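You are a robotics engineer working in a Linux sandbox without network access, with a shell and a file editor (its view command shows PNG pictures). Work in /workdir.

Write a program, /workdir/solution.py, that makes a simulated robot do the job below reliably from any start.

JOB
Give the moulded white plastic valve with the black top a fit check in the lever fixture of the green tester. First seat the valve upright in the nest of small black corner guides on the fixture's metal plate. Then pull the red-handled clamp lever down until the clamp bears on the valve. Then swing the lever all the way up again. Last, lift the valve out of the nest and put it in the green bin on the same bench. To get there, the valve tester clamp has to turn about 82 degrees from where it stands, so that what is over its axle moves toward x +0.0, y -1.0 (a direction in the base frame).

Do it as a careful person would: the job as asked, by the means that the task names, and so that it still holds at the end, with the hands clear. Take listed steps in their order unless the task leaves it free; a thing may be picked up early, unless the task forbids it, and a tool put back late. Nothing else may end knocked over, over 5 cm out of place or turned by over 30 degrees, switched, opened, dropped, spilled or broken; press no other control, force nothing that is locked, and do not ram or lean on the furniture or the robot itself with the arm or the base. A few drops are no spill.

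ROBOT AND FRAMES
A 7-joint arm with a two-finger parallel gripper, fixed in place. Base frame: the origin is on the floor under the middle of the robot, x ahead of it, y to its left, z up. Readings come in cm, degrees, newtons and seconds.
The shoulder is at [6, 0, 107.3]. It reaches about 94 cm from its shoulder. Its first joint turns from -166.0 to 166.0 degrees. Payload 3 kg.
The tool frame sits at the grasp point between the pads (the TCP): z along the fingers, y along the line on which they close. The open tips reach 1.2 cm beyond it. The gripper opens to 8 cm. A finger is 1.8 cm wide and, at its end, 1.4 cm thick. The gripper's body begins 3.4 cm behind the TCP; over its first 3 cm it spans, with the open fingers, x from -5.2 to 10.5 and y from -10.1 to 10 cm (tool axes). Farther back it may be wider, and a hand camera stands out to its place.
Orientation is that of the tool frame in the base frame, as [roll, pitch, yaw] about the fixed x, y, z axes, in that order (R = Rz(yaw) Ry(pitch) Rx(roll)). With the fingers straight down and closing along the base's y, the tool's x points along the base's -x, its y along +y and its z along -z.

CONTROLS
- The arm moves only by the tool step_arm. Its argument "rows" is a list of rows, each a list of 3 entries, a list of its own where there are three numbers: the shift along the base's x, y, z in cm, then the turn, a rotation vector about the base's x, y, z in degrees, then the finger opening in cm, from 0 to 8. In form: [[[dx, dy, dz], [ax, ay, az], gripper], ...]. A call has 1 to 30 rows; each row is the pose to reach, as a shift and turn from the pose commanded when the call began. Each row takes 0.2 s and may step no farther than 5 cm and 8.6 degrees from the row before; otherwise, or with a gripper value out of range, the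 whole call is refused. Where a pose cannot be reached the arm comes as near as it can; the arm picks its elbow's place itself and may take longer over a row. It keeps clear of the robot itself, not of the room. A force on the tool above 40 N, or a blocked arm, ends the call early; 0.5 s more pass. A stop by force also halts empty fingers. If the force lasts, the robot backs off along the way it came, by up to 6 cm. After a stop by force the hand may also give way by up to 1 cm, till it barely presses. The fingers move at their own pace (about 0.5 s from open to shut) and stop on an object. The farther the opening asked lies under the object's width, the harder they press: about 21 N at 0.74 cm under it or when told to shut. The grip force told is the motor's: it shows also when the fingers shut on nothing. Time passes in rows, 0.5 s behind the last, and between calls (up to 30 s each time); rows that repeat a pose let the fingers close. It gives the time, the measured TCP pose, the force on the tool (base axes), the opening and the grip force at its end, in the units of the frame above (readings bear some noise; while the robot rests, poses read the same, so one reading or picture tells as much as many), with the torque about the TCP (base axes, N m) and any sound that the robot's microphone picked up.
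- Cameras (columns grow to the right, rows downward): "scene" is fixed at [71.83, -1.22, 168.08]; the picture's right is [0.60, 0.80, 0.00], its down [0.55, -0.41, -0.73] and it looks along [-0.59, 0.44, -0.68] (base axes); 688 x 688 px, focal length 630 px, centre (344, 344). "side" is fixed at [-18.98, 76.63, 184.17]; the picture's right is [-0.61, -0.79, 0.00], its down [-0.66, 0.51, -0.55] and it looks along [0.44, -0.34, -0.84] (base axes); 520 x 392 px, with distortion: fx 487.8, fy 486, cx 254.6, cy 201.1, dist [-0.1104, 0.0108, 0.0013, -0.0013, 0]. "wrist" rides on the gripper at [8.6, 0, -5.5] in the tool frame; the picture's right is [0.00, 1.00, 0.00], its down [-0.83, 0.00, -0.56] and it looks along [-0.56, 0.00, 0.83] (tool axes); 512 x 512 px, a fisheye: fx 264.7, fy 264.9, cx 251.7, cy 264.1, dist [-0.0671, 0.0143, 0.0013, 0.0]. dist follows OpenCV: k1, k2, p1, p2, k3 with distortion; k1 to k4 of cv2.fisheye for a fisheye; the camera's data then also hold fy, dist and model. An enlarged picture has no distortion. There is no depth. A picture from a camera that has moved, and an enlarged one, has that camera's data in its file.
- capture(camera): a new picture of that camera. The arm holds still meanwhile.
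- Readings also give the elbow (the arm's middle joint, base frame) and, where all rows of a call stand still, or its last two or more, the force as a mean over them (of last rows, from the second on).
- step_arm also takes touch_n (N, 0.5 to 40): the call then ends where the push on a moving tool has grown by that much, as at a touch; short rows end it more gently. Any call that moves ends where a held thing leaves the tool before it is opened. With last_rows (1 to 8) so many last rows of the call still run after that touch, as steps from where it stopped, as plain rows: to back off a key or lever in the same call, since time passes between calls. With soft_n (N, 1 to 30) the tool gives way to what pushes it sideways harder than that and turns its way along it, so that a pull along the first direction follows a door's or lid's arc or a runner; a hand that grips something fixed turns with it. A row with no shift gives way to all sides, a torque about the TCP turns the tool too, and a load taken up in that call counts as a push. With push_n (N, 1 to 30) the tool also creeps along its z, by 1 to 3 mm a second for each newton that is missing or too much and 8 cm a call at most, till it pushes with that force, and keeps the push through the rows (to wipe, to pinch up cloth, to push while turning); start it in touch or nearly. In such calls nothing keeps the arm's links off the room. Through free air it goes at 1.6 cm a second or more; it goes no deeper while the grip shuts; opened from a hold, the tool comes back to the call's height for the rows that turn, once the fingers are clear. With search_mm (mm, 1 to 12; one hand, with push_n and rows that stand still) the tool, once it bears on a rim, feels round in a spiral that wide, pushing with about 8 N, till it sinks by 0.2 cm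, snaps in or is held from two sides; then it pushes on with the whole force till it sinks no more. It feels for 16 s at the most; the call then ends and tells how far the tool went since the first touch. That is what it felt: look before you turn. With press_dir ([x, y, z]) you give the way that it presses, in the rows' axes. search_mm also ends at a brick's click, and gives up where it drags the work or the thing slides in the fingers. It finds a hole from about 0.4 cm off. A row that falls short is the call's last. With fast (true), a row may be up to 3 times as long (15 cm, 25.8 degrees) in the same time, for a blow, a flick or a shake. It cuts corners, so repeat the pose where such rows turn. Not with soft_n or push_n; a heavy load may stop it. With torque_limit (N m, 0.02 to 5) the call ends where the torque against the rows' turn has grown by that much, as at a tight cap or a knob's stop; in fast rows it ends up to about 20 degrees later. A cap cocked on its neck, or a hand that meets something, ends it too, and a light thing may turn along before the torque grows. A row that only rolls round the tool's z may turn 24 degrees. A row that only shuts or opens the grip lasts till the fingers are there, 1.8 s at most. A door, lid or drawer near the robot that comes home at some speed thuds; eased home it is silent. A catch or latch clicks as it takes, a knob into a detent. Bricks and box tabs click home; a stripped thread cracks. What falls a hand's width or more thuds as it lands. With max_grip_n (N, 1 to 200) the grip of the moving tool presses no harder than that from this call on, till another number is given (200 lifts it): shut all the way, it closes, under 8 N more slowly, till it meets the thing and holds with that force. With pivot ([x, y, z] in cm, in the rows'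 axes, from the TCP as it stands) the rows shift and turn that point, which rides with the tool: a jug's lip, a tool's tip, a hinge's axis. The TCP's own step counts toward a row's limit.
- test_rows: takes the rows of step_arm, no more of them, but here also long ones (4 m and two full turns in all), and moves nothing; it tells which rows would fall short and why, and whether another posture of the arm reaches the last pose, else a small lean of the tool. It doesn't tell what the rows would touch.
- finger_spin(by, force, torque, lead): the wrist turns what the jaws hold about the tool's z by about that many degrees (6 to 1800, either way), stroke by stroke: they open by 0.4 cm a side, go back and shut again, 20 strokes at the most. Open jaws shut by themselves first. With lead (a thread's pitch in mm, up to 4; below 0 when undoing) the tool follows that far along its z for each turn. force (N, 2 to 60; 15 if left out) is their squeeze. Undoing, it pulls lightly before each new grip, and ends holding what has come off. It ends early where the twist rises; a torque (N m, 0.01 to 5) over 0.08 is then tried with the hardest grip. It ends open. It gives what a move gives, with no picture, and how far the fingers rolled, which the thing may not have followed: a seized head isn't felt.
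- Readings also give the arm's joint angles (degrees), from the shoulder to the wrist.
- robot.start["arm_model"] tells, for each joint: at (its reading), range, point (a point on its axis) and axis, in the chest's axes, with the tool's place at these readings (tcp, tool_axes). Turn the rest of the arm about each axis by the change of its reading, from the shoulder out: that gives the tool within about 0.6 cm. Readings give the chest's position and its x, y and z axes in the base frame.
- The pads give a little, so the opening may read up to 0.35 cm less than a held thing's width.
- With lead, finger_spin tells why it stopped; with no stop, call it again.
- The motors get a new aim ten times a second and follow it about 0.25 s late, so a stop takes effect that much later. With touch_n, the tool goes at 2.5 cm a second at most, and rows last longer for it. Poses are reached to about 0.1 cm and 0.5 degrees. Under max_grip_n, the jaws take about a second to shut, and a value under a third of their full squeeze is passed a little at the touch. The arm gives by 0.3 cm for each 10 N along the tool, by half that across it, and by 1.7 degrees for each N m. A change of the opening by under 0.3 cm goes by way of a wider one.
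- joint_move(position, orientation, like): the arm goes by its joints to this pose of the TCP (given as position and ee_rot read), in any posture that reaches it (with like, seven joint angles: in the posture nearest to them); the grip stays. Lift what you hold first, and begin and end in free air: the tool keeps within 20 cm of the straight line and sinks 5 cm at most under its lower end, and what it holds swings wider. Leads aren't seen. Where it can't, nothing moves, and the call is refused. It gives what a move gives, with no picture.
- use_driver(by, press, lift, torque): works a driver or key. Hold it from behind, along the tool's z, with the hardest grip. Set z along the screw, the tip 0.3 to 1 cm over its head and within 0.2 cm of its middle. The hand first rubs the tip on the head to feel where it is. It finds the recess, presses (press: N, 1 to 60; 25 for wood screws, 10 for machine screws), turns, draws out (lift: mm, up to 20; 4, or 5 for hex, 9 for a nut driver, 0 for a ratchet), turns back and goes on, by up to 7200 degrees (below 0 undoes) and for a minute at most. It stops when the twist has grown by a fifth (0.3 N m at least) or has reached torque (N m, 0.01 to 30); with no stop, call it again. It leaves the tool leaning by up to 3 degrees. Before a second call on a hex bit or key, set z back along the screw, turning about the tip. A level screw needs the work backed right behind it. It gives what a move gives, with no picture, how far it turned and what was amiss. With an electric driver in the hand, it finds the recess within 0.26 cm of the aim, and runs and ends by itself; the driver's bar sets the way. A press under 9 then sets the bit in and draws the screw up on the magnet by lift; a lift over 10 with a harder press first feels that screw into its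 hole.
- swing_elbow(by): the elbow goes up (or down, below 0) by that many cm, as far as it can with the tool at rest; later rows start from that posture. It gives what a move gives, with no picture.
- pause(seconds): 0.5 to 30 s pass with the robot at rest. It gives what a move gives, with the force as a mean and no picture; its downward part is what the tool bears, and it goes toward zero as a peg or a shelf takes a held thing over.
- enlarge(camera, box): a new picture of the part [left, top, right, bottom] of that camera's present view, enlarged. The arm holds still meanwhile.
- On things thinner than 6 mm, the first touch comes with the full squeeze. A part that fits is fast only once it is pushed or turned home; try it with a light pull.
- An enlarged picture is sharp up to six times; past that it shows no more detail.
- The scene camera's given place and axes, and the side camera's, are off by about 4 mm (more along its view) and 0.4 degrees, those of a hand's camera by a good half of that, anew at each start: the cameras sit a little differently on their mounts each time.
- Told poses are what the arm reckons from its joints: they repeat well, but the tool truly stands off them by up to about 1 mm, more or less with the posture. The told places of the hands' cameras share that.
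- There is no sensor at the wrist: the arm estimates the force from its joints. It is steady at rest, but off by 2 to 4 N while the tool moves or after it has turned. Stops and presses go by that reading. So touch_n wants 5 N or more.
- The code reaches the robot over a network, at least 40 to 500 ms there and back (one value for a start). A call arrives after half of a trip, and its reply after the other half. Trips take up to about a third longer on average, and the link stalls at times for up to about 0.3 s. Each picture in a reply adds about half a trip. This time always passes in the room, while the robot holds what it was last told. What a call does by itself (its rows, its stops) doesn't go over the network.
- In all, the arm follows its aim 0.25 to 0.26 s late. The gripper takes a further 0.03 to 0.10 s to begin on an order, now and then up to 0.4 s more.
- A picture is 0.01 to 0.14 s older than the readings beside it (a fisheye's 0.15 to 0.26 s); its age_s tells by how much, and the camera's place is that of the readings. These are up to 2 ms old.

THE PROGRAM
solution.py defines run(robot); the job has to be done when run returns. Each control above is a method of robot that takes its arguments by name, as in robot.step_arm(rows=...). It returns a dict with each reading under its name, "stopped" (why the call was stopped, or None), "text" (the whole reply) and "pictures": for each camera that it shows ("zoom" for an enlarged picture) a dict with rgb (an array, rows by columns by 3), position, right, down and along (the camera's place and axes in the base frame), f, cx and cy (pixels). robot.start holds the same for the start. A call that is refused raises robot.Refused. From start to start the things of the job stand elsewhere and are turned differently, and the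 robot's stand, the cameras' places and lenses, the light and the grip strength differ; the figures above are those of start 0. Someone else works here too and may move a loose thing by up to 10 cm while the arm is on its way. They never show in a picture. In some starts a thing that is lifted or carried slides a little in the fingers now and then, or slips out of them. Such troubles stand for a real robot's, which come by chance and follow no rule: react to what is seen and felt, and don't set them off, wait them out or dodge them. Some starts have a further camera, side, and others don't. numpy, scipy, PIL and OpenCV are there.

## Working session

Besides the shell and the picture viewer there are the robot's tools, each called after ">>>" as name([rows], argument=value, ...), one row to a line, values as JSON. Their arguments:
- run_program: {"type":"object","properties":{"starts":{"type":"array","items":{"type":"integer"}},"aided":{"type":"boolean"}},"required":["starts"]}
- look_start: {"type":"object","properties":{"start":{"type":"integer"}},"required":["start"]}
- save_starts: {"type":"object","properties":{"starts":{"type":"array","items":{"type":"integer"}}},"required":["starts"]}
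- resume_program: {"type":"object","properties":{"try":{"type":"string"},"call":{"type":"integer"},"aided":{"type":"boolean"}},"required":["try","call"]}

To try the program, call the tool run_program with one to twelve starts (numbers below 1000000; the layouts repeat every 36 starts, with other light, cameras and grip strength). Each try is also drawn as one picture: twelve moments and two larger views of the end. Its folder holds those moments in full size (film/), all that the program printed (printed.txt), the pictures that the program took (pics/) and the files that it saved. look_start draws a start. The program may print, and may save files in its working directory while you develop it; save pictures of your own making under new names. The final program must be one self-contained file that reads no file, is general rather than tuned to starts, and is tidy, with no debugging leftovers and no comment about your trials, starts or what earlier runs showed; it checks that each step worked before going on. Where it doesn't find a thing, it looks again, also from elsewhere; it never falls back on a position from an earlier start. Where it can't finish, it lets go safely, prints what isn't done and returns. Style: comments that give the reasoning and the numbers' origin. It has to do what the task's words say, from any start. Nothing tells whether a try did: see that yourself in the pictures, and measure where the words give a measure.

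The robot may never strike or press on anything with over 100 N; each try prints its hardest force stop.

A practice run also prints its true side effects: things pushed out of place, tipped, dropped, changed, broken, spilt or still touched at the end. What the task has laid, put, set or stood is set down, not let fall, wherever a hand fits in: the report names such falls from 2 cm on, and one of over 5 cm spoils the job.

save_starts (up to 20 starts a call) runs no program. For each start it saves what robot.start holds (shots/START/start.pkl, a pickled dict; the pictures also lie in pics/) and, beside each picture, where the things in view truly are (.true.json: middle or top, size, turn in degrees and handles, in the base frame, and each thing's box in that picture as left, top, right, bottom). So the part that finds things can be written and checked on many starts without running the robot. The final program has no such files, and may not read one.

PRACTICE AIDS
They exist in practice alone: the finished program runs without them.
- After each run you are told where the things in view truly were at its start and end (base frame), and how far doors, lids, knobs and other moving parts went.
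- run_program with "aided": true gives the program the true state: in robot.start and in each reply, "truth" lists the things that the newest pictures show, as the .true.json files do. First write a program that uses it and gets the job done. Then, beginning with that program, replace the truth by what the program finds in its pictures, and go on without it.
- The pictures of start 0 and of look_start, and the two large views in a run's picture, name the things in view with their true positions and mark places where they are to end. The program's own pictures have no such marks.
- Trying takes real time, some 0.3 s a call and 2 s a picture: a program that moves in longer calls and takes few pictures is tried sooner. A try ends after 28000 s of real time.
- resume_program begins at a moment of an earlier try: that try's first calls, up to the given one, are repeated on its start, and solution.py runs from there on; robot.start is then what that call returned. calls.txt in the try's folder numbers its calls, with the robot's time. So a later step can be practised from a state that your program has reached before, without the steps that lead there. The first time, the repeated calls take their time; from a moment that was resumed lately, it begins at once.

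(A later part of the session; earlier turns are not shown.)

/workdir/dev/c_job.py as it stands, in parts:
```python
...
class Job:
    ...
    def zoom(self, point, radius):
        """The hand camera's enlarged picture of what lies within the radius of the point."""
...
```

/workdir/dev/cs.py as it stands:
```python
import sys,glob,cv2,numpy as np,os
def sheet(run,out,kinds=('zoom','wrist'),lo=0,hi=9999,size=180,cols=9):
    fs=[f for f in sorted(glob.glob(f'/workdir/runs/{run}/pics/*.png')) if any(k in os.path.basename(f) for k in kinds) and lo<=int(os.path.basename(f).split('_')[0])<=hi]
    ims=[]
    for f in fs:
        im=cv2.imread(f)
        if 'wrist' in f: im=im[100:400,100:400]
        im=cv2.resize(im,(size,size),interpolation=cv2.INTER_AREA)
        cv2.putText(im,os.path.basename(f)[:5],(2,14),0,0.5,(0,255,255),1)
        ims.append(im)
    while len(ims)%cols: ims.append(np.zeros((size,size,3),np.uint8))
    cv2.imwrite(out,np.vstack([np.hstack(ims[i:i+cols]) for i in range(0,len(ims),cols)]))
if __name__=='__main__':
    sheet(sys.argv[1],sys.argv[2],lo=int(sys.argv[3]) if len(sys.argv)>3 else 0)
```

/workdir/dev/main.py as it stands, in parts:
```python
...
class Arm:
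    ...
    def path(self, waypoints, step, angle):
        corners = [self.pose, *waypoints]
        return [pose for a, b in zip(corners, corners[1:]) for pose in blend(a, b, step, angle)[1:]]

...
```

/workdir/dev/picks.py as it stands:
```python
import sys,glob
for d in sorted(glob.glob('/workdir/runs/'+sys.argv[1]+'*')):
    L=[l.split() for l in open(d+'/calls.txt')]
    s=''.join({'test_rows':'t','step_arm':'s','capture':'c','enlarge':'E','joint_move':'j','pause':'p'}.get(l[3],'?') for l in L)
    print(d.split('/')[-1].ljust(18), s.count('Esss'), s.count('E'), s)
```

>>> run_program(starts=[206450,207188,352063,380785,245447,646914,810405,748936,252370,225099,825501,243050])

```text
start 206450: the program ran to its end; ended at 220 s after 114 calls; force stops 0; side effects: none; picture: runs/054_start206450/film.png
truly, at the start (base frame, cm): solenoid valve middle [14.6, 30.1, 88.3], turned -129.0 degrees; valve tester nest top [20.0, 63.0, 87.0], turned 0.0 degrees; valve tester clamp middle [20.0, 69.5, 106.8], turned to 85.0 degrees (shut -3.0, open 85.0); parts bin middle [68.9, 45.9, 88.0], turned 150.0 degrees; solder station heat knob middle [-34.8, 59.0, 87.8], turned to 0.0 degrees (shut 0.0, open 270.0); solder station middle [-30.0, 67.2, 91.8], turned 0.0 degrees; hose cuff middle [12.8, 38.0, 87.7], turned 90.0 degrees
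truly, at the end (base frame, cm): solenoid valve middle [68.9, 45.8, 88.6], turned -30.0 degrees; valve tester nest top [20.0, 63.0, 87.0], turned 0.0 degrees; valve tester clamp middle [20.0, 69.5, 106.8], turned to 85.0 degrees (shut -3.0, open 85.0); parts bin middle [68.9, 45.9, 88.0], turned 150.0 degrees; valve tester start button middle [52.3, 55.4, 95.0], slid to -0.0 (shut 0.0, open 0.4); valve tester air dial middle [44.5, 54.9, 95.0], turned to 0.0 degrees (shut 0.0, open 120.0); valve tester power switch middle [36.7, 54.9, 95.0], turned to 90.0 degrees (shut 0.0, open 90.0); valve tester right sealing cup middle [27.0, 63.0, 88.7], slid to -0.0 (shut 0.0, open 2.6)
truly, parts that move: valve tester clamp turns from -3 (shut) to 85 (open) degrees: 85 at the start, -0.7 to 85 on the way, 85 at the end; solder station heat knob turns from 0 (shut) to 270 (open) degrees: 0 at the start, 0 to 0 on the way, 0 at the end; valve tester power switch turns from 0 (shut) to 90 (open) degrees: 90 at the start, 90 to 90 on the way, 90 at the end; valve tester left sealing cup slides from 0 (shut) to 26 (open) mm: -0 at the start, -0 to -0 on the way, -0 at the end; valve tester right sealing cup slides from 0 (shut) to 26 (open) mm: -0 at the start, -0 to -0 on the way, -0 at the end; valve tester air dial turns from 0 (shut) to 120 (open) degrees: 0 at the start, 0 to 0 on the way, 0 at the end; valve tester start button slides from 0 (shut) to 4 (open) mm: -0 at the start, -0 to -0 on the way, -0 at the end; valve bench top drawer slides from 0 (shut) to 382 (open) mm: 0 at the start, 0 to 0 on the way, 0 at the end

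start 207188: the program ran to its end; ended at 331 s after 175 calls; force stops 0; side effects: none; picture: runs/054_start207188/film.png
truly, at the start (base frame, cm): solenoid valve middle [32.8, 30.6, 88.3], turned -148.0 degrees; valve tester nest top [25.0, 63.0, 87.0], turned 0.0 degrees; valve tester clamp middle [25.0, 69.5, 106.8], turned to 85.0 degrees (shut -3.0, open 85.0); parts bin middle [56.4, 41.1, 88.0], turned 43.0 degrees
truly, at the end (base frame, cm): solenoid valve middle [55.9, 41.0, 88.6], turned 143.0 degrees; valve tester nest top [25.0, 63.0, 87.0], turned 0.0 degrees; valve tester clamp middle [25.0, 69.5, 106.8], turned to 85.0 degrees (shut -3.0, open 85.0); parts bin middle [56.4, 41.1, 88.0], turned 43.0 degrees; valve tester start button middle [57.3, 55.4, 95.0], slid to -0.0 (shut 0.0, open 0.4); valve tester air dial middle [49.5, 54.9, 95.0], turned to 0.0 degrees (shut 0.0, open 120.0); valve tester power switch middle [41.7, 54.9, 95.0], turned to 90.0 degrees (shut 0.0, open 90.0); valve tester right sealing cup middle [32.0, 63.0, 88.7], slid to -0.0 (shut 0.0, open 2.6)
truly, parts that move: valve tester clamp turns from -3 (shut) to 85 (open) degrees: 85 at the start, -0.7 to 85 on the way, 85 at the end; valve tester power switch turns from 0 (shut) to 90 (open) degrees: 90 at the start, 90 to 90 on the way, 90 at the end; valve tester air dial turns from 0 (shut) to 120 (open) degrees: 0 at the start, 0 to 0 on the way, 0 at the end; valve tester start button slides from 0 (shut) to 4 (open) mm: -0 at the start, -0 to -0 on the way, -0 at the end; valve tester right sealing cup slides from 0 (shut) to 26 (open) mm: -0 at the start, -0 to -0 on the way, -0 at the end; valve tester left sealing cup slides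 from 0 (shut) to 26 (open) mm: -0 at the start, -0 to -0 on the way, -0 at the end; valve bench top drawer slides from 0 (shut) to 382 (open) mm: 0 at the start, 0 to 0 on the way, 0 at the end; valve bench middle drawer slides from 0 (shut) to 382 (open) mm: 0 at the start, 0 to 0 on the way, 0 at the end

start 352063: the program ran to its end; ended at 212 s after 112 calls; force stops 0; side effects: none; picture: runs/054_start352063/film.png
truly, at the start (base frame, cm): solenoid valve middle [18.0, 29.2, 88.3], turned -19.0 degrees; valve tester nest top [20.0, 63.0, 87.0], turned 0.0 degrees; valve tester clamp middle [20.0, 69.5, 106.8], turned to 85.0 degrees (shut -3.0, open 85.0); parts bin middle [60.1, 43.1, 88.0], turned -40.0 degrees; valve tester power switch middle [36.7, 54.9, 95.0], turned to 90.0 degrees (shut 0.0, open 90.0); valve tester air dial middle [44.5, 54.9, 95.0], turned to 0.0 degrees (shut 0.0, open 120.0); hose cuff middle [6.0, 33.7, 87.7], turned 90.0 degrees
truly, at the end (base frame, cm): solenoid valve middle [60.1, 42.8, 88.6], turned 139.0 degrees; valve tester nest top [20.0, 63.0, 87.0], turned 0.0 degrees; valve tester clamp middle [20.0, 69.5, 106.8], turned to 85.0 degrees (shut -3.0, open 85.0); parts bin middle [60.1, 43.1, 88.0], turned -40.0 degrees; valve tester start button middle [52.3, 55.4, 95.0], slid to -0.0 (shut 0.0, open 0.4); valve tester air dial middle [44.5, 54.9, 95.0], turned to 0.0 degrees (shut 0.0, open 120.0); valve tester power switch middle [36.7, 54.9, 95.0], turned to 90.0 degrees (shut 0.0, open 90.0); valve tester right sealing cup middle [27.0, 63.0, 88.7], slid to -0.0 (shut 0.0, open 2.6)
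truly, parts that move: valve tester clamp turns from -3 (shut) to 85 (open) degrees: 85 at the start, -0.7 to 85 on the way, 85 at the end; valve tester power switch turns from 0 (shut) to 90 (open) degrees: 90 at the start, 90 to 90 on the way, 90 at the end; valve tester air dial turns from 0 (shut) to 120 (open) degrees: 0 at the start, 0 to 0 on the way, 0 at the end; valve tester start button slides from 0 (shut) to 4 (open) mm: -0 at the start, -0 to -0 on the way, -0 at the end; valve tester right sealing cup slides from 0 (shut) to 26 (open) mm: -0 at the start, -0 to -0 on the way, -0 at the end; valve tester left sealing cup slides from 0 (shut) to 26 (open) mm: -0 at the start, -0 to -0 on the way, -0 at the end; valve bench top drawer slides from 0 (shut) to 382 (open) mm: 0 at the start, 0 to 0 on the way, 0 at the end; valve bench middle drawer slides from 0 (shut) to 382 (open) mm: 0 at the start, 0 to 0 on the way, 0 at the end

start 380785: the program ran to its end; ended at 196 s after 106 calls; force stops 0; side effects: none; picture: runs/054_start380785/film.png
truly, at the start (base frame, cm): solenoid valve middle [0.5, 32.4, 88.3], turned 87.0 degrees; valve tester nest top [15.0, 63.0, 87.0], turned 0.0 degrees; valve tester clamp middle [15.0, 69.5, 106.8], turned to 85.0 degrees (shut -3.0, open 85.0); parts bin middle [32.4, 38.1, 88.0], turned -12.0 degrees; valve tester power switch middle [31.7, 54.9, 95.0], turned to 90.0 degrees (shut 0.0, open 90.0); valve tester air dial middle [39.5, 54.9, 95.0], turned to 0.0 degrees (shut 0.0, open 120.0); valve tester start button middle [47.3, 55.4, 95.0], slid to -0.0 (shut 0.0, open 0.4); valve tester right sealing cup middle [22.0, 63.0, 88.7], slid to -0.0 (shut 0.0, open 2.6); hose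 cuff middle [6.3, 38.0, 87.7], turned 90.0 degrees
truly, at the end (base frame, cm): solenoid valve middle [32.2, 37.8, 88.6], turned 148.0 degrees; valve tester nest top [15.0, 63.0, 87.0], turned 0.0 degrees; valve tester clamp middle [15.0, 69.5, 106.8], turned to 85.0 degrees (shut -3.0, open 85.0); parts bin middle [32.4, 38.1, 88.0], turned -12.0 degrees; valve tester power switch middle [31.7, 54.9, 95.0], turned to 90.0 degrees (shut 0.0, open 90.0); valve tester air dial middle [39.5, 54.9, 95.0], turned to 0.0 degrees (shut 0.0, open 120.0); hose cuff middle [6.3, 38.0, 87.7], turned 90.0 degrees; valve tester start button middle [47.3, 55.4, 95.0], slid to -0.0 (shut 0.0, open 0.4); valve tester right sealing cup middle [22.0, 63.0, 88.7], slid to -0.0 (shut 0.0, open 2.6); valve tester left sealing cup middle [8.0, 63.0, 88.7], slid to -0.0 (shut 0.0, open 2.6)
truly, parts that move: valve tester clamp turns from -3 (shut) to 85 (open) degrees: 85 at the start, -0.7 to 85 on the way, 85 at the end; valve tester power switch turns from 0 (shut) to 90 (open) degrees: 90 at the start, 90 to 90 on the way, 90 at the end; valve tester air dial turns from 0 (shut) to 120 (open) degrees: 0 at the start, 0 to 0 on the way, 0 at the end; valve tester start button slides from 0 (shut) to 4 (open) mm: -0 at the start, -0 to -0 on the way, -0 at the end; valve tester right sealing cup slides from 0 (shut) to 26 (open) mm: -0 at the start, -0 to -0 on the way, -0 at the end; valve tester left sealing cup slides from 0 (shut) to 26 (open) mm: -0 at the start, -0 to -0 on the way, -0 at the end; solder station heat knob turns from 0 (shut) to 270 (open) degrees: 0 at the start, 0 to 0 on the way, 0 at the end

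start 245447: the program ran to its end; ended at 214 s after 110 calls; force stops 0; side effects: none; picture: runs/054_start245447/film.png
truly, at the start (base frame, cm): solenoid valve middle [10.8, 29.6, 88.3], turned 161.0 degrees; valve tester nest top [15.0, 63.0, 87.0], turned 0.0 degrees; valve tester clamp middle [15.0, 69.5, 106.8], turned to 85.0 degrees (shut -3.0, open 85.0); parts bin middle [51.5, 35.4, 88.0], turned 111.0 degrees; valve tester power switch middle [31.7, 54.9, 95.0], turned to 90.0 degrees (shut 0.0, open 90.0); valve tester air dial middle [39.5, 54.9, 95.0], turned to 0.0 degrees (shut 0.0, open 120.0); valve tester start button middle [47.3, 55.4, 95.0], slid to -0.0 (shut 0.0, open 0.4); valve tester right sealing cup middle [22.0, 63.0, 88.7], slid to -0.0 (shut 0.0, open 2.6); valve tester left sealing cup middle [8.0, 63.0, 88.7], slid to -0.0 (shut 0.0, open 2.6)
truly, at the end (base frame, cm): solenoid valve middle [51.5, 35.3, 88.6], turned -69.0 degrees; valve tester nest top [15.0, 63.0, 87.0], turned 0.0 degrees; valve tester clamp middle [15.0, 69.5, 106.8], turned to 85.0 degrees (shut -3.0, open 85.0); parts bin middle [51.5, 35.4, 88.0], turned 111.0 degrees; valve tester start button middle [47.3, 55.4, 95.0], slid to -0.0 (shut 0.0, open 0.4); valve tester air dial middle [39.5, 54.9, 95.0], turned to 0.0 degrees (shut 0.0, open 120.0); valve tester power switch middle [31.7, 54.9, 95.0], turned to 90.0 degrees (shut 0.0, open 90.0); valve tester right sealing cup middle [22.0, 63.0, 88.7], slid to -0.0 (shut 0.0, open 2.6)
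truly, parts that move: valve tester clamp turns from -3 (shut) to 85 (open) degrees: 85 at the start, -0.7 to 85 on the way, 85 at the end; valve tester power switch turns from 0 (shut) to 90 (open) degrees: 90 at the start, 90 to 90 on the way, 90 at the end; valve tester air dial turns from 0 (shut) to 120 (open) degrees: 0 at the start, 0 to 0 on the way, 0 at the end; valve tester start button slides from 0 (shut) to 4 (open) mm: -0 at the start, -0 to -0 on the way, -0 at the end; valve tester right sealing cup slides from 0 (shut) to 26 (open) mm: -0 at the start, -0 to -0 on the way, -0 at the end; valve tester left sealing cup slides from 0 (shut) to 26 (open) mm: -0 at the start, -0 to -0 on the way, -0 at the end; valve bench top drawer slides from 0 (shut) to 382 (open) mm: 0 at the start, 0 to 0 on the way, 0 at the end; valve bench middle drawer slides from 0 (shut) to 382 (open) mm: 0 at the start, 0 to 0 on the way, 0 at the end

start 646914: the program ran to its end; ended at 229 s after 110 calls; force stops 0; side effects: none; picture: runs/054_start646914/film.png
truly, at the start (base frame, cm): solenoid valve middle [39.3, -3.9, 88.3], turned -126.0 degrees; valve tester nest top [63.0, -20.0, 87.0], turned -90.0 degrees; valve tester clamp middle [69.5, -20.0, 106.8], turned to 85.0 degrees (shut -3.0, open 85.0); parts bin middle [41.7, -53.3, 88.0], turned -75.0 degrees
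truly, at the end (base frame, cm): solenoid valve middle [41.4, -52.6, 88.6], turned 45.0 degrees; valve tester nest top [63.0, -20.0, 87.0], turned -90.0 degrees; valve tester clamp middle [69.5, -20.0, 106.8], turned to 85.0 degrees (shut -3.0, open 85.0); parts bin middle [41.7, -53.3, 88.0], turned -75.0 degrees; valve tester start button middle [55.4, -52.3, 95.0], slid to -0.0 (shut 0.0, open 0.4); valve tester air dial middle [54.9, -44.5, 95.0], turned to 0.0 degrees (shut 0.0, open 120.0); valve tester power switch middle [54.9, -36.7, 95.0], turned to 90.0 degrees (shut 0.0, open 90.0)
truly, parts that move: valve tester clamp turns from -3 (shut) to 85 (open) degrees: 85 at the start, -0.7 to 85 on the way, 85 at the end; valve tester power switch turns from 0 (shut) to 90 (open) degrees: 90 at the start, 90 to 90 on the way, 90 at the end; valve tester left sealing cup slides from 0 (shut) to 26 (open) mm: -0 at the start, -0 to -0 on the way, -0 at the end; valve tester right sealing cup slides from 0 (shut) to 26 (open) mm: -0 at the start, -0 to -0 on the way, -0 at the end; valve tester air dial turns from 0 (shut) to 120 (open) degrees: 0 at the start, 0 to 0 on the way, 0 at the end; valve tester start button slides from 0 (shut) to 4 (open) mm: -0 at the start, -0 to -0 on the way, -0 at the end; valve bench top drawer slides from 0 (shut) to 382 (open) mm: 0 at the start, 0 to 0 on the way, 0 at the end; solder station heat knob turns from 0 (shut) to 270 (open) degrees: 0 at the start, 0 to 0 on the way, 0 at the end

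start 810405: the program ran to its end; ended at 224 s after 104 calls; force stops 0; side effects: none; picture: runs/054_start810405/film.png
truly, at the start (base frame, cm): solenoid valve middle [41.8, -9.2, 88.3], turned 119.0 degrees; valve tester nest top [63.0, -20.0, 87.0], turned -90.0 degrees; valve tester clamp middle [69.5, -20.0, 106.8], turned to 85.0 degrees (shut -3.0, open 85.0); parts bin middle [32.8, -54.6, 88.0], turned 177.0 degrees
truly, at the end (base frame, cm): solenoid valve middle [32.7, -55.6, 88.6], turned 57.0 degrees; valve tester nest top [63.0, -20.0, 87.0], turned -90.0 degrees; valve tester clamp middle [69.5, -20.0, 106.8], turned to 85.0 degrees (shut -3.0, open 85.0); parts bin middle [32.8, -54.6, 88.0], turned 177.0 degrees; valve tester start button middle [55.4, -52.3, 95.0], slid to -0.0 (shut 0.0, open 0.4); valve tester air dial middle [54.9, -44.5, 95.0], turned to 0.0 degrees (shut 0.0, open 120.0); valve tester power switch middle [54.9, -36.7, 95.0], turned to 90.0 degrees (shut 0.0, open 90.0); valve tester right sealing cup middle [63.0, -27.0, 88.7], slid to -0.0 (shut 0.0, open 2.6)
truly, parts that move: valve tester clamp turns from -3 (shut) to 85 (open) degrees: 85 at the start, -0.7 to 85 on the way, 85 at the end; valve tester power switch turns from 0 (shut) to 90 (open) degrees: 90 at the start, 90 to 90 on the way, 90 at the end; valve tester air dial turns from 0 (shut) to 120 (open) degrees: 0 at the start, 0 to 0 on the way, 0 at the end; valve tester left sealing cup slides from 0 (shut) to 26 (open) mm: -0 at the start, -0 to -0 on the way, -0 at the end; valve tester right sealing cup slides from 0 (shut) to 26 (open) mm: -0 at the start, -0 to -0 on the way, -0 at the end; valve tester start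 button slides from 0 (shut) to 4 (open) mm: -0 at the start, -0 to -0 on the way, -0 at the end; valve bench top drawer slides from 0 (shut) to 382 (open) mm: 0 at the start, 0 to 0 on the way, 0 at the end; valve bench middle drawer slides from 0 (shut) to 382 (open) mm: 0 at the start, 0 to 0 on the way, 0 at the end

start 748936: the program ran to its end; ended at 185 s after 95 calls; force stops 0; side effects: none; picture: runs/054_start748936/film.png
truly, at the start (base frame, cm): solenoid valve middle [37.1, 21.6, 88.3], turned -5.0 degrees; valve tester nest top [58.7, 30.4, 87.0], turned -45.0 degrees; valve tester clamp middle [63.3, 35.0, 106.8], turned to 85.0 degrees (shut -3.0, open 85.0); parts bin middle [46.2, 2.2, 88.0], turned -52.0 degrees
truly, at the end (base frame, cm): solenoid valve middle [46.0, 1.9, 88.6], turned -52.0 degrees; valve tester nest top [58.7, 30.4, 87.0], turned -45.0 degrees; valve tester clamp middle [63.3, 35.0, 106.8], turned to 85.0 degrees (shut -3.0, open 85.0); parts bin middle [46.2, 2.2, 88.0], turned -52.0 degrees; valve tester power switch middle [64.8, 12.9, 95.0], turned to 90.0 degrees (shut 0.0, open 90.0); valve tester air dial middle [70.3, 7.4, 95.0], turned to 0.0 degrees (shut 0.0, open 120.0); valve tester start button middle [76.2, 2.2, 95.0], slid to -0.0 (shut 0.0, open 0.4); valve tester left sealing cup middle [53.8, 35.3, 88.7], slid to -0.0 (shut 0.0, open 2.6); hose cuff middle [28.8, 24.9, 87.7], turned 45.0 degrees
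truly, parts that move: valve tester clamp turns from -3 (shut) to 85 (open) degrees: 85 at the start, -0.7 to 85 on the way, 85 at the end; valve tester power switch turns from 0 (shut) to 90 (open) degrees: 90 at the start, 90 to 90 on the way, 90 at the end; valve tester air dial turns from 0 (shut) to 120 (open) degrees: 0 at the start, 0 to 0 on the way, 0 at the end; valve tester left sealing cup slides from 0 (shut) to 26 (open) mm: -0 at the start, -0 to -0 on the way, -0 at the end; valve tester start button slides from 0 (shut) to 4 (open) mm: -0 at the start, -0 to -0 on the way, -0 at the end; valve tester right sealing cup slides from 0 (shut) to 26 (open) mm: -0 at the start, -0 to -0 on the way, -0 at the end

start 252370: the program ran to its end; ended at 209 s after 102 calls; force stops 0; side effects: none; picture: runs/054_start252370/film.png
truly, at the start (base frame, cm): solenoid valve middle [15.7, 40.0, 88.3], turned -112.0 degrees; valve tester nest top [20.0, 68.0, 87.0], turned 0.0 degrees; valve tester clamp middle [20.0, 74.5, 106.8], turned to 85.0 degrees (shut -3.0, open 85.0); parts bin middle [56.9, 44.7, 88.0], turned -170.0 degrees
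truly, at the end (base frame, cm): solenoid valve middle [57.0, 44.6, 88.6], turned 130.0 degrees; valve tester nest top [20.0, 68.0, 87.0], turned 0.0 degrees; valve tester clamp middle [20.0, 74.5, 106.8], turned to 85.0 degrees (shut -3.0, open 85.0); parts bin middle [56.9, 44.7, 88.0], turned -170.0 degrees; valve tester start button middle [52.3, 60.4, 95.0], slid to -0.0 (shut 0.0, open 0.4); valve tester air dial middle [44.5, 59.9, 95.0], turned to 0.0 degrees (shut 0.0, open 120.0); valve tester power switch middle [36.7, 59.9, 95.0], turned to 90.0 degrees (shut 0.0, open 90.0)
truly, parts that move: valve tester clamp turns from -3 (shut) to 85 (open) degrees: 85 at the start, -0.7 to 85 on the way, 85 at the end; valve tester power switch turns from 0 (shut) to 90 (open) degrees: 90 at the start, 90 to 90 on the way, 90 at the end; valve tester air dial turns from 0 (shut) to 120 (open) degrees: 0 at the start, 0 to 0 on the way, 0 at the end; valve tester start button slides from 0 (shut) to 4 (open) mm: -0 at the start, -0 to -0 on the way, -0 at the end; valve tester left sealing cup slides from 0 (shut) to 26 (open) mm: -0 at the start, -0 to -0 on the way, -0 at the end; valve tester right sealing cup slides from 0 (shut) to 26 (open) mm: -0 at the start, -0 to -0 on the way, -0 at the end; valve bench top drawer slides from 0 (shut) to 382 (open) mm: 0 at the start, 0 to 0 on the way, 0 at the end; valve bench middle drawer slides from 0 (shut) to 382 (open) mm: 0 at the start, 0 to 0 on the way, 0 at the end

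start 225099: the program ran to its end; ended at 243 s after 105 calls; force stops 0; side effects: none; picture: runs/054_start225099/film.png
truly, at the start (base frame, cm): solenoid valve middle [45.5, 6.6, 88.3], turned 74.0 degrees; valve tester nest top [65.8, 30.4, 87.0], turned -45.0 degrees; valve tester clamp middle [70.3, 35.0, 106.8], turned to 85.0 degrees (shut -3.0, open 85.0); parts bin middle [78.6, -16.8, 88.0], turned 140.0 degrees; hose cuff middle [43.5, 17.3, 87.7], turned 45.0 degrees; valve tester power switch middle [71.8, 12.9, 95.0], turned to 90.0 degrees (shut 0.0, open 90.0)
truly, at the end (base frame, cm): solenoid valve middle [78.3, -16.5, 88.6], turned 79.0 degrees; valve tester nest top [65.8, 30.4, 87.0], turned -45.0 degrees; valve tester clamp middle [70.3, 35.0, 106.8], turned to 85.0 degrees (shut -3.0, open 85.0); parts bin middle [78.6, -16.8, 88.0], turned 140.0 degrees; valve tester start button middle [83.2, 2.2, 95.0], slid to -0.0 (shut 0.0, open 0.4); valve tester air dial middle [77.4, 7.4, 95.0], turned to 0.0 degrees (shut 0.0, open 120.0); valve tester power switch middle [71.8, 12.9, 95.0], turned to 90.0 degrees (shut 0.0, open 90.0); valve tester right sealing cup middle [70.7, 25.5, 88.7], slid to -0.0 (shut 0.0, open 2.6)
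truly, parts that move: valve tester clamp turns from -3 (shut) to 85 (open) degrees: 85 at the start, -0.7 to 85 on the way, 85 at the end; valve tester power switch turns from 0 (shut) to 90 (open) degrees: 90 at the start, 90 to 90 on the way, 90 at the end; valve tester air dial turns from 0 (shut) to 120 (open) degrees: 0 at the start, 0 to 0 on the way, 0 at the end; valve tester start button slides from 0 (shut) to 4 (open) mm: -0 at the start, -0 to -0 on the way, -0 at the end; valve tester right sealing cup slides from 0 (shut) to 26 (open) mm: -0 at the start, -0 to -0 on the way, -0 at the end; valve tester left sealing cup slides from 0 (shut) to 26 (open) mm: -0 at the start, -0 to -0 on the way, -0 at the end; valve bench top drawer slides from 0 (shut) to 382 (open) mm: 0 at the start, 0 to 0 on the way, 0 at the end; valve bench middle drawer slides from 0 (shut) to 382 (open) mm: 0 at the start, 0 to 0 on the way, 0 at the end

start 825501: the program ran to its end; ended at 192 s after 100 calls; force stops 0; side effects: none; picture: runs/054_start825501/film.png
truly, at the start (base frame, cm): solenoid valve middle [7.6, 29.4, 88.3], turned 117.0 degrees; valve tester nest top [25.0, 63.0, 87.0], turned 0.0 degrees; valve tester clamp middle [25.0, 69.5, 106.8], turned to 85.0 degrees (shut -3.0, open 85.0); parts bin middle [43.8, 38.4, 88.0], turned 110.0 degrees; valve tester power switch middle [41.7, 54.9, 95.0], turned to 90.0 degrees (shut 0.0, open 90.0)
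truly, at the end (base frame, cm): solenoid valve middle [43.7, 38.5, 88.6], turned -10.0 degrees; valve tester nest top [25.0, 63.0, 87.0], turned 0.0 degrees; valve tester clamp middle [25.0, 69.5, 106.8], turned to 85.0 degrees (shut -3.0, open 85.0); parts bin middle [43.8, 38.4, 88.0], turned 110.0 degrees; valve tester power switch middle [41.7, 54.9, 95.0], turned to 90.0 degrees (shut 0.0, open 90.0); valve tester air dial middle [49.5, 54.9, 95.0], turned to 0.0 degrees (shut 0.0, open 120.0); valve tester start button middle [57.3, 55.4, 95.0], slid to -0.0 (shut 0.0, open 0.4); valve tester right sealing cup middle [32.0, 63.0, 88.7], slid to -0.0 (shut 0.0, open 2.6); valve tester left sealing cup middle [18.0, 63.0, 88.7], slid to -0.0 (shut 0.0, open 2.6); hose cuff middle [6.8, 38.0, 87.7], turned 90.0 degrees
truly, parts that move: valve tester clamp turns from -3 (shut) to 85 (open) degrees: 85 at the start, -0.7 to 85 on the way, 85 at the end; valve tester power switch turns from 0 (shut) to 90 (open) degrees: 90 at the start, 90 to 90 on the way, 90 at the end; valve tester air dial turns from 0 (shut) to 120 (open) degrees: 0 at the start, 0 to 0 on the way, 0 at the end; valve tester start button slides from 0 (shut) to 4 (open) mm: -0 at the start, -0 to -0 on the way, -0 at the end; valve tester right sealing cup slides from 0 (shut) to 26 (open) mm: -0 at the start, -0 to -0 on the way, -0 at the end; valve tester left sealing cup slides from 0 (shut) to 26 (open) mm: -0 at the start, -0 to -0 on the way, -0 at the end

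start 243050: the program ran to its end; ended at 294 s after 163 calls; force stops 0; side effects: none; picture: runs/054_start243050/film.png
truly, at the start (base frame, cm): solenoid valve middle [17.3, 29.1, 88.3], turned 15.0 degrees; valve tester nest top [20.0, 63.0, 87.0], turned 0.0 degrees; valve tester clamp middle [20.0, 69.5, 106.8], turned to 85.0 degrees (shut -3.0, open 85.0); parts bin middle [56.3, 43.6, 88.0], turned 57.0 degrees
truly, at the end (base frame, cm): solenoid valve middle [55.8, 43.1, 88.6], turned 139.0 degrees; valve tester nest top [20.0, 63.0, 87.0], turned 0.0 degrees; valve tester clamp middle [20.0, 69.5, 106.8], turned to 85.0 degrees (shut -3.0, open 85.0); parts bin middle [56.3, 43.6, 88.0], turned 57.0 degrees; valve tester start button middle [52.3, 55.4, 95.0], slid to -0.0 (shut 0.0, open 0.4); valve tester air dial middle [44.5, 54.9, 95.0], turned to 0.0 degrees (shut 0.0, open 120.0); valve tester power switch middle [36.7, 54.9, 95.0], turned to 90.0 degrees (shut 0.0, open 90.0); valve tester right sealing cup middle [27.0, 63.0, 88.7], slid to -0.0 (shut 0.0, open 2.6)
truly, parts that move: valve tester clamp turns from -3 (shut) to 85 (open) degrees: 85 at the start, -0.7 to 85 on the way, 85 at the end; valve tester power switch turns from 0 (shut) to 90 (open) degrees: 90 at the start, 90 to 90 on the way, 90 at the end; valve tester air dial turns from 0 (shut) to 120 (open) degrees: 0 at the start, 0 to 0 on the way, 0 at the end; valve tester start button slides from 0 (shut) to 4 (open) mm: -0 at the start, -0 to -0 on the way, -0 at the end; valve tester right sealing cup slides from 0 (shut) to 26 (open) mm: -0 at the start, -0 to -0 on the way, -0 at the end; valve tester left sealing cup slides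 from 0 (shut) to 26 (open) mm: -0 at the start, -0 to -0 on the way, -0 at the end
```

```bash
cd /workdir && cmp solution.py dev/final_v3.py && cmp solution.py runs/054_start243050/solution.py && cmp solution.py runs/052_start527067/solution.py && echo same; cat runs/05[234]_*/printed.txt | wc -c; python dev/picks.py 054; python dev/cs.py 054_start207188 /tmp/a.png 0 && python dev/cs.py 054_start243050 /tmp/b.png 0 && python -c "
import cv2,numpy as np
im=np.vstack([cv2.imread('/tmp/a.png'),cv2.imread('/tmp/b.png')]); cv2.imwrite('/tmp/s1.png',cv2.resize(im,None,fx=.8,fy=.8,interpolation=cv2.INTER_AREA))"; grep -niE 'open\(|pickle|truth|debug|trial|earlier run' solution.py; awk 'length>120' solution.py
```

```text
same
0
054_start206450    2 8 tsscEsEscEtssEssstscctscctscctsssssEsccsssssssssssspsssssssssspssccsEssjctssEssstscctscctscctscctscctscctsssssjccE
054_start207188    7 18 tssjcEsEscEtsEtsEssstsssscEtsEsssssscEtsEssstsssscEtsEsssssscEtsEssstscctscctsssstsEssstscctscctscctscctsssssEsccsssssssssspssssssssspssccsEssctssEssstscctscctscctscctsssssjcE
054_start225099    2 9 tscEsEscEtsEtsEssstscctscctscctsssssEsccsssssssssspssssssssspssccsEssctssEssstscctscctscctscctscctssssscE
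054_start243050    3 11 tsscEsEscEtsssEssstscctscctscctscctscctsssssEsccssssssssssspssssssssspssccsEtsEssstscctsssssEsccssssssssssspssssssssspssccsEssjctssEssstscctscctscctscctscctssssscE
054_start245447    2 8 tscEsEscEtssEssstscctscctscctscctsssssEsccsssssssssssspssssssssspssccsEssjctssEssstscctscctscctscctscctssssscE
054_start252370    2 8 tsscEsEscEtsEssstscctscctscctsssssEsccsssssssssssspssssssssspssccsEssjctssEssstscctscctscctscctssssscE
054_start352063    2 8 tscEsEscEtssEssstscctscctscctscctsssssEsccsssssssssspssssssssspssccsEssjctssEssstscctscctscctscctscctscctssssscE
054_start380785    2 9 tsscEsEscEtttssEtssEssstscctscctscctsssssEsccssssssssssssspsssssssssspssccsEsjctssEssstscctscctscctssssscE
054_start646914    2 8 tssjcEsEscEtssEssstscctscctscctscctsssssEsccsssssssssspssssssssspssccsEssjctssEssstscctscctscctscctscctssssscE
054_start748936    2 8 tssjcEsEscEtssEssstscctscctsssssEsccsssssssssssspssssssssspssccsEsjctssEssstscctscctscctssssscE
054_start810405    2 8 tssjcEsEscEtssEssstscctscctsssssEsccsssssssssssspssssssssspssccsEssjctssEssstscctscctscctscctscctssssscE
054_start825501    2 8 tscEsEscEtssEssstscctscctscctscctsssssEsccssssssssssspssssssssspssccsEsjctssEssstscctscctscctssssscE
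314:    `swivel` about the `axes`; `settle` puts each trial pose on its support."""
```

View /tmp/s1.png

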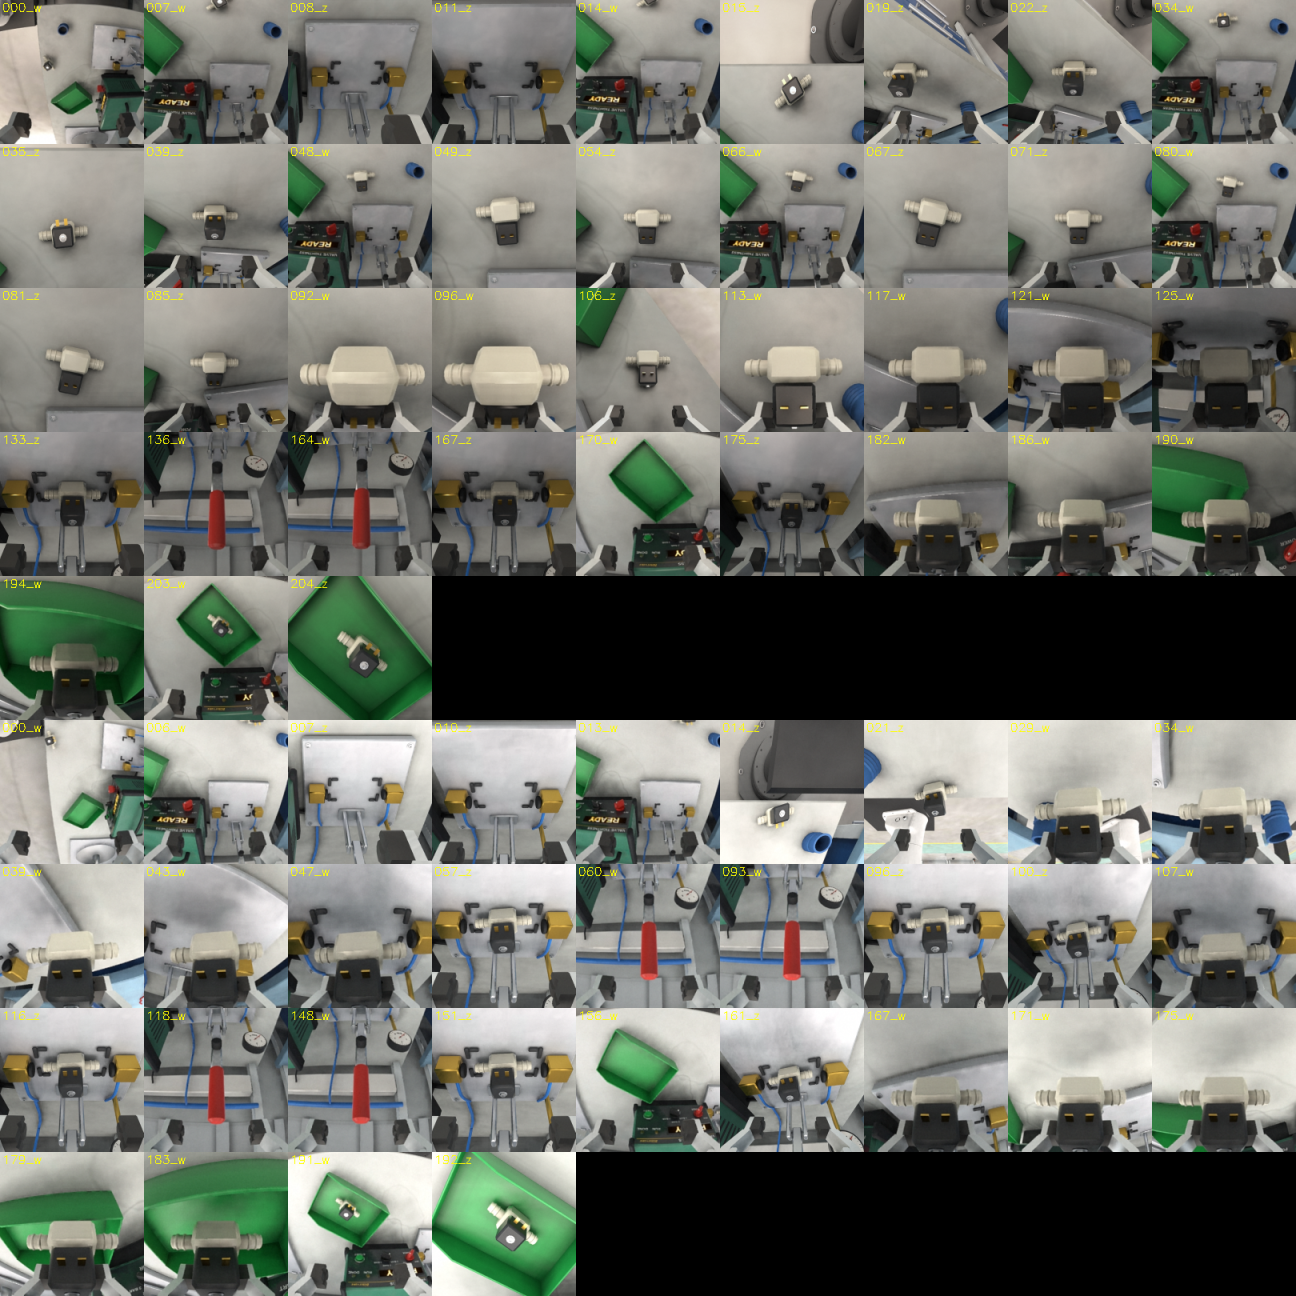

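```bash
cd /workdir && python - <<'E'
import glob,cv2,numpy as np,os
rows=[]
for r in ('052_start104374','052_start527067','052_start554879','052_start691340','052_start887467','053_start662038','053_start750517'):
    fs=sorted(glob.glob(f'/workdir/runs/{r}/pics/*zoom.png'))[2:]
    ims=[]
    for f in fs:
        im=cv2.resize(cv2.imread(f),(125,125),interpolation=cv2.INTER_AREA); cv2.putText(im,r[-6:]+' '+os.path.basename(f)[:3],(2,12),0,0.42,(0,255,255),1); ims.append(im)
    while len(ims)<12: ims.append(np.zeros((125,125,3),np.uint8))
    rows.append(np.hstack(ims))
cv2.imwrite('/tmp/s1.png',np.vstack(rows))
E
```

```text
(no output)
```

View /tmp/s1.png

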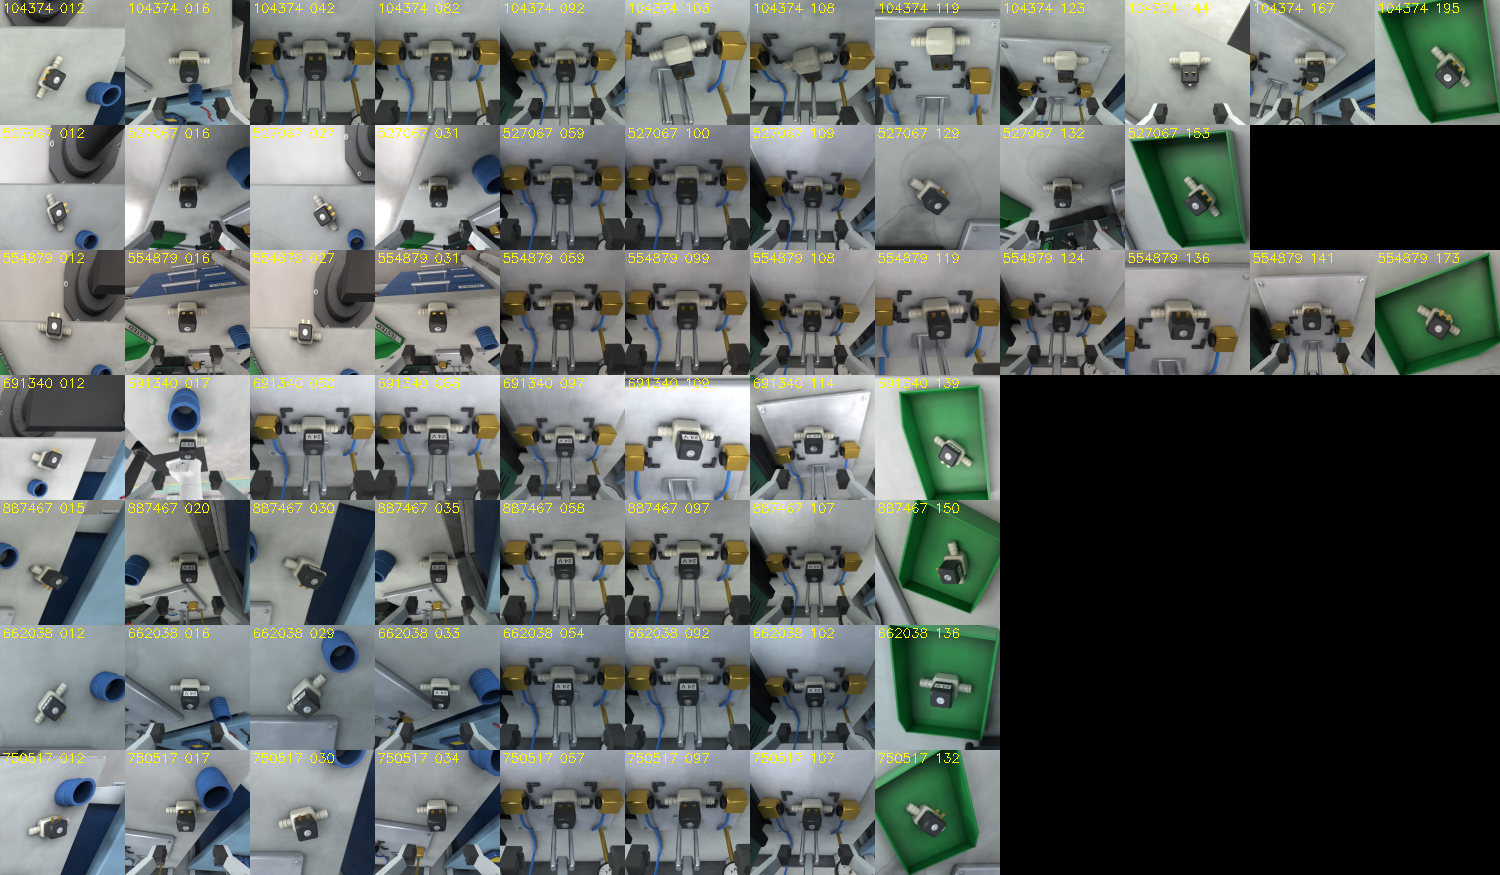

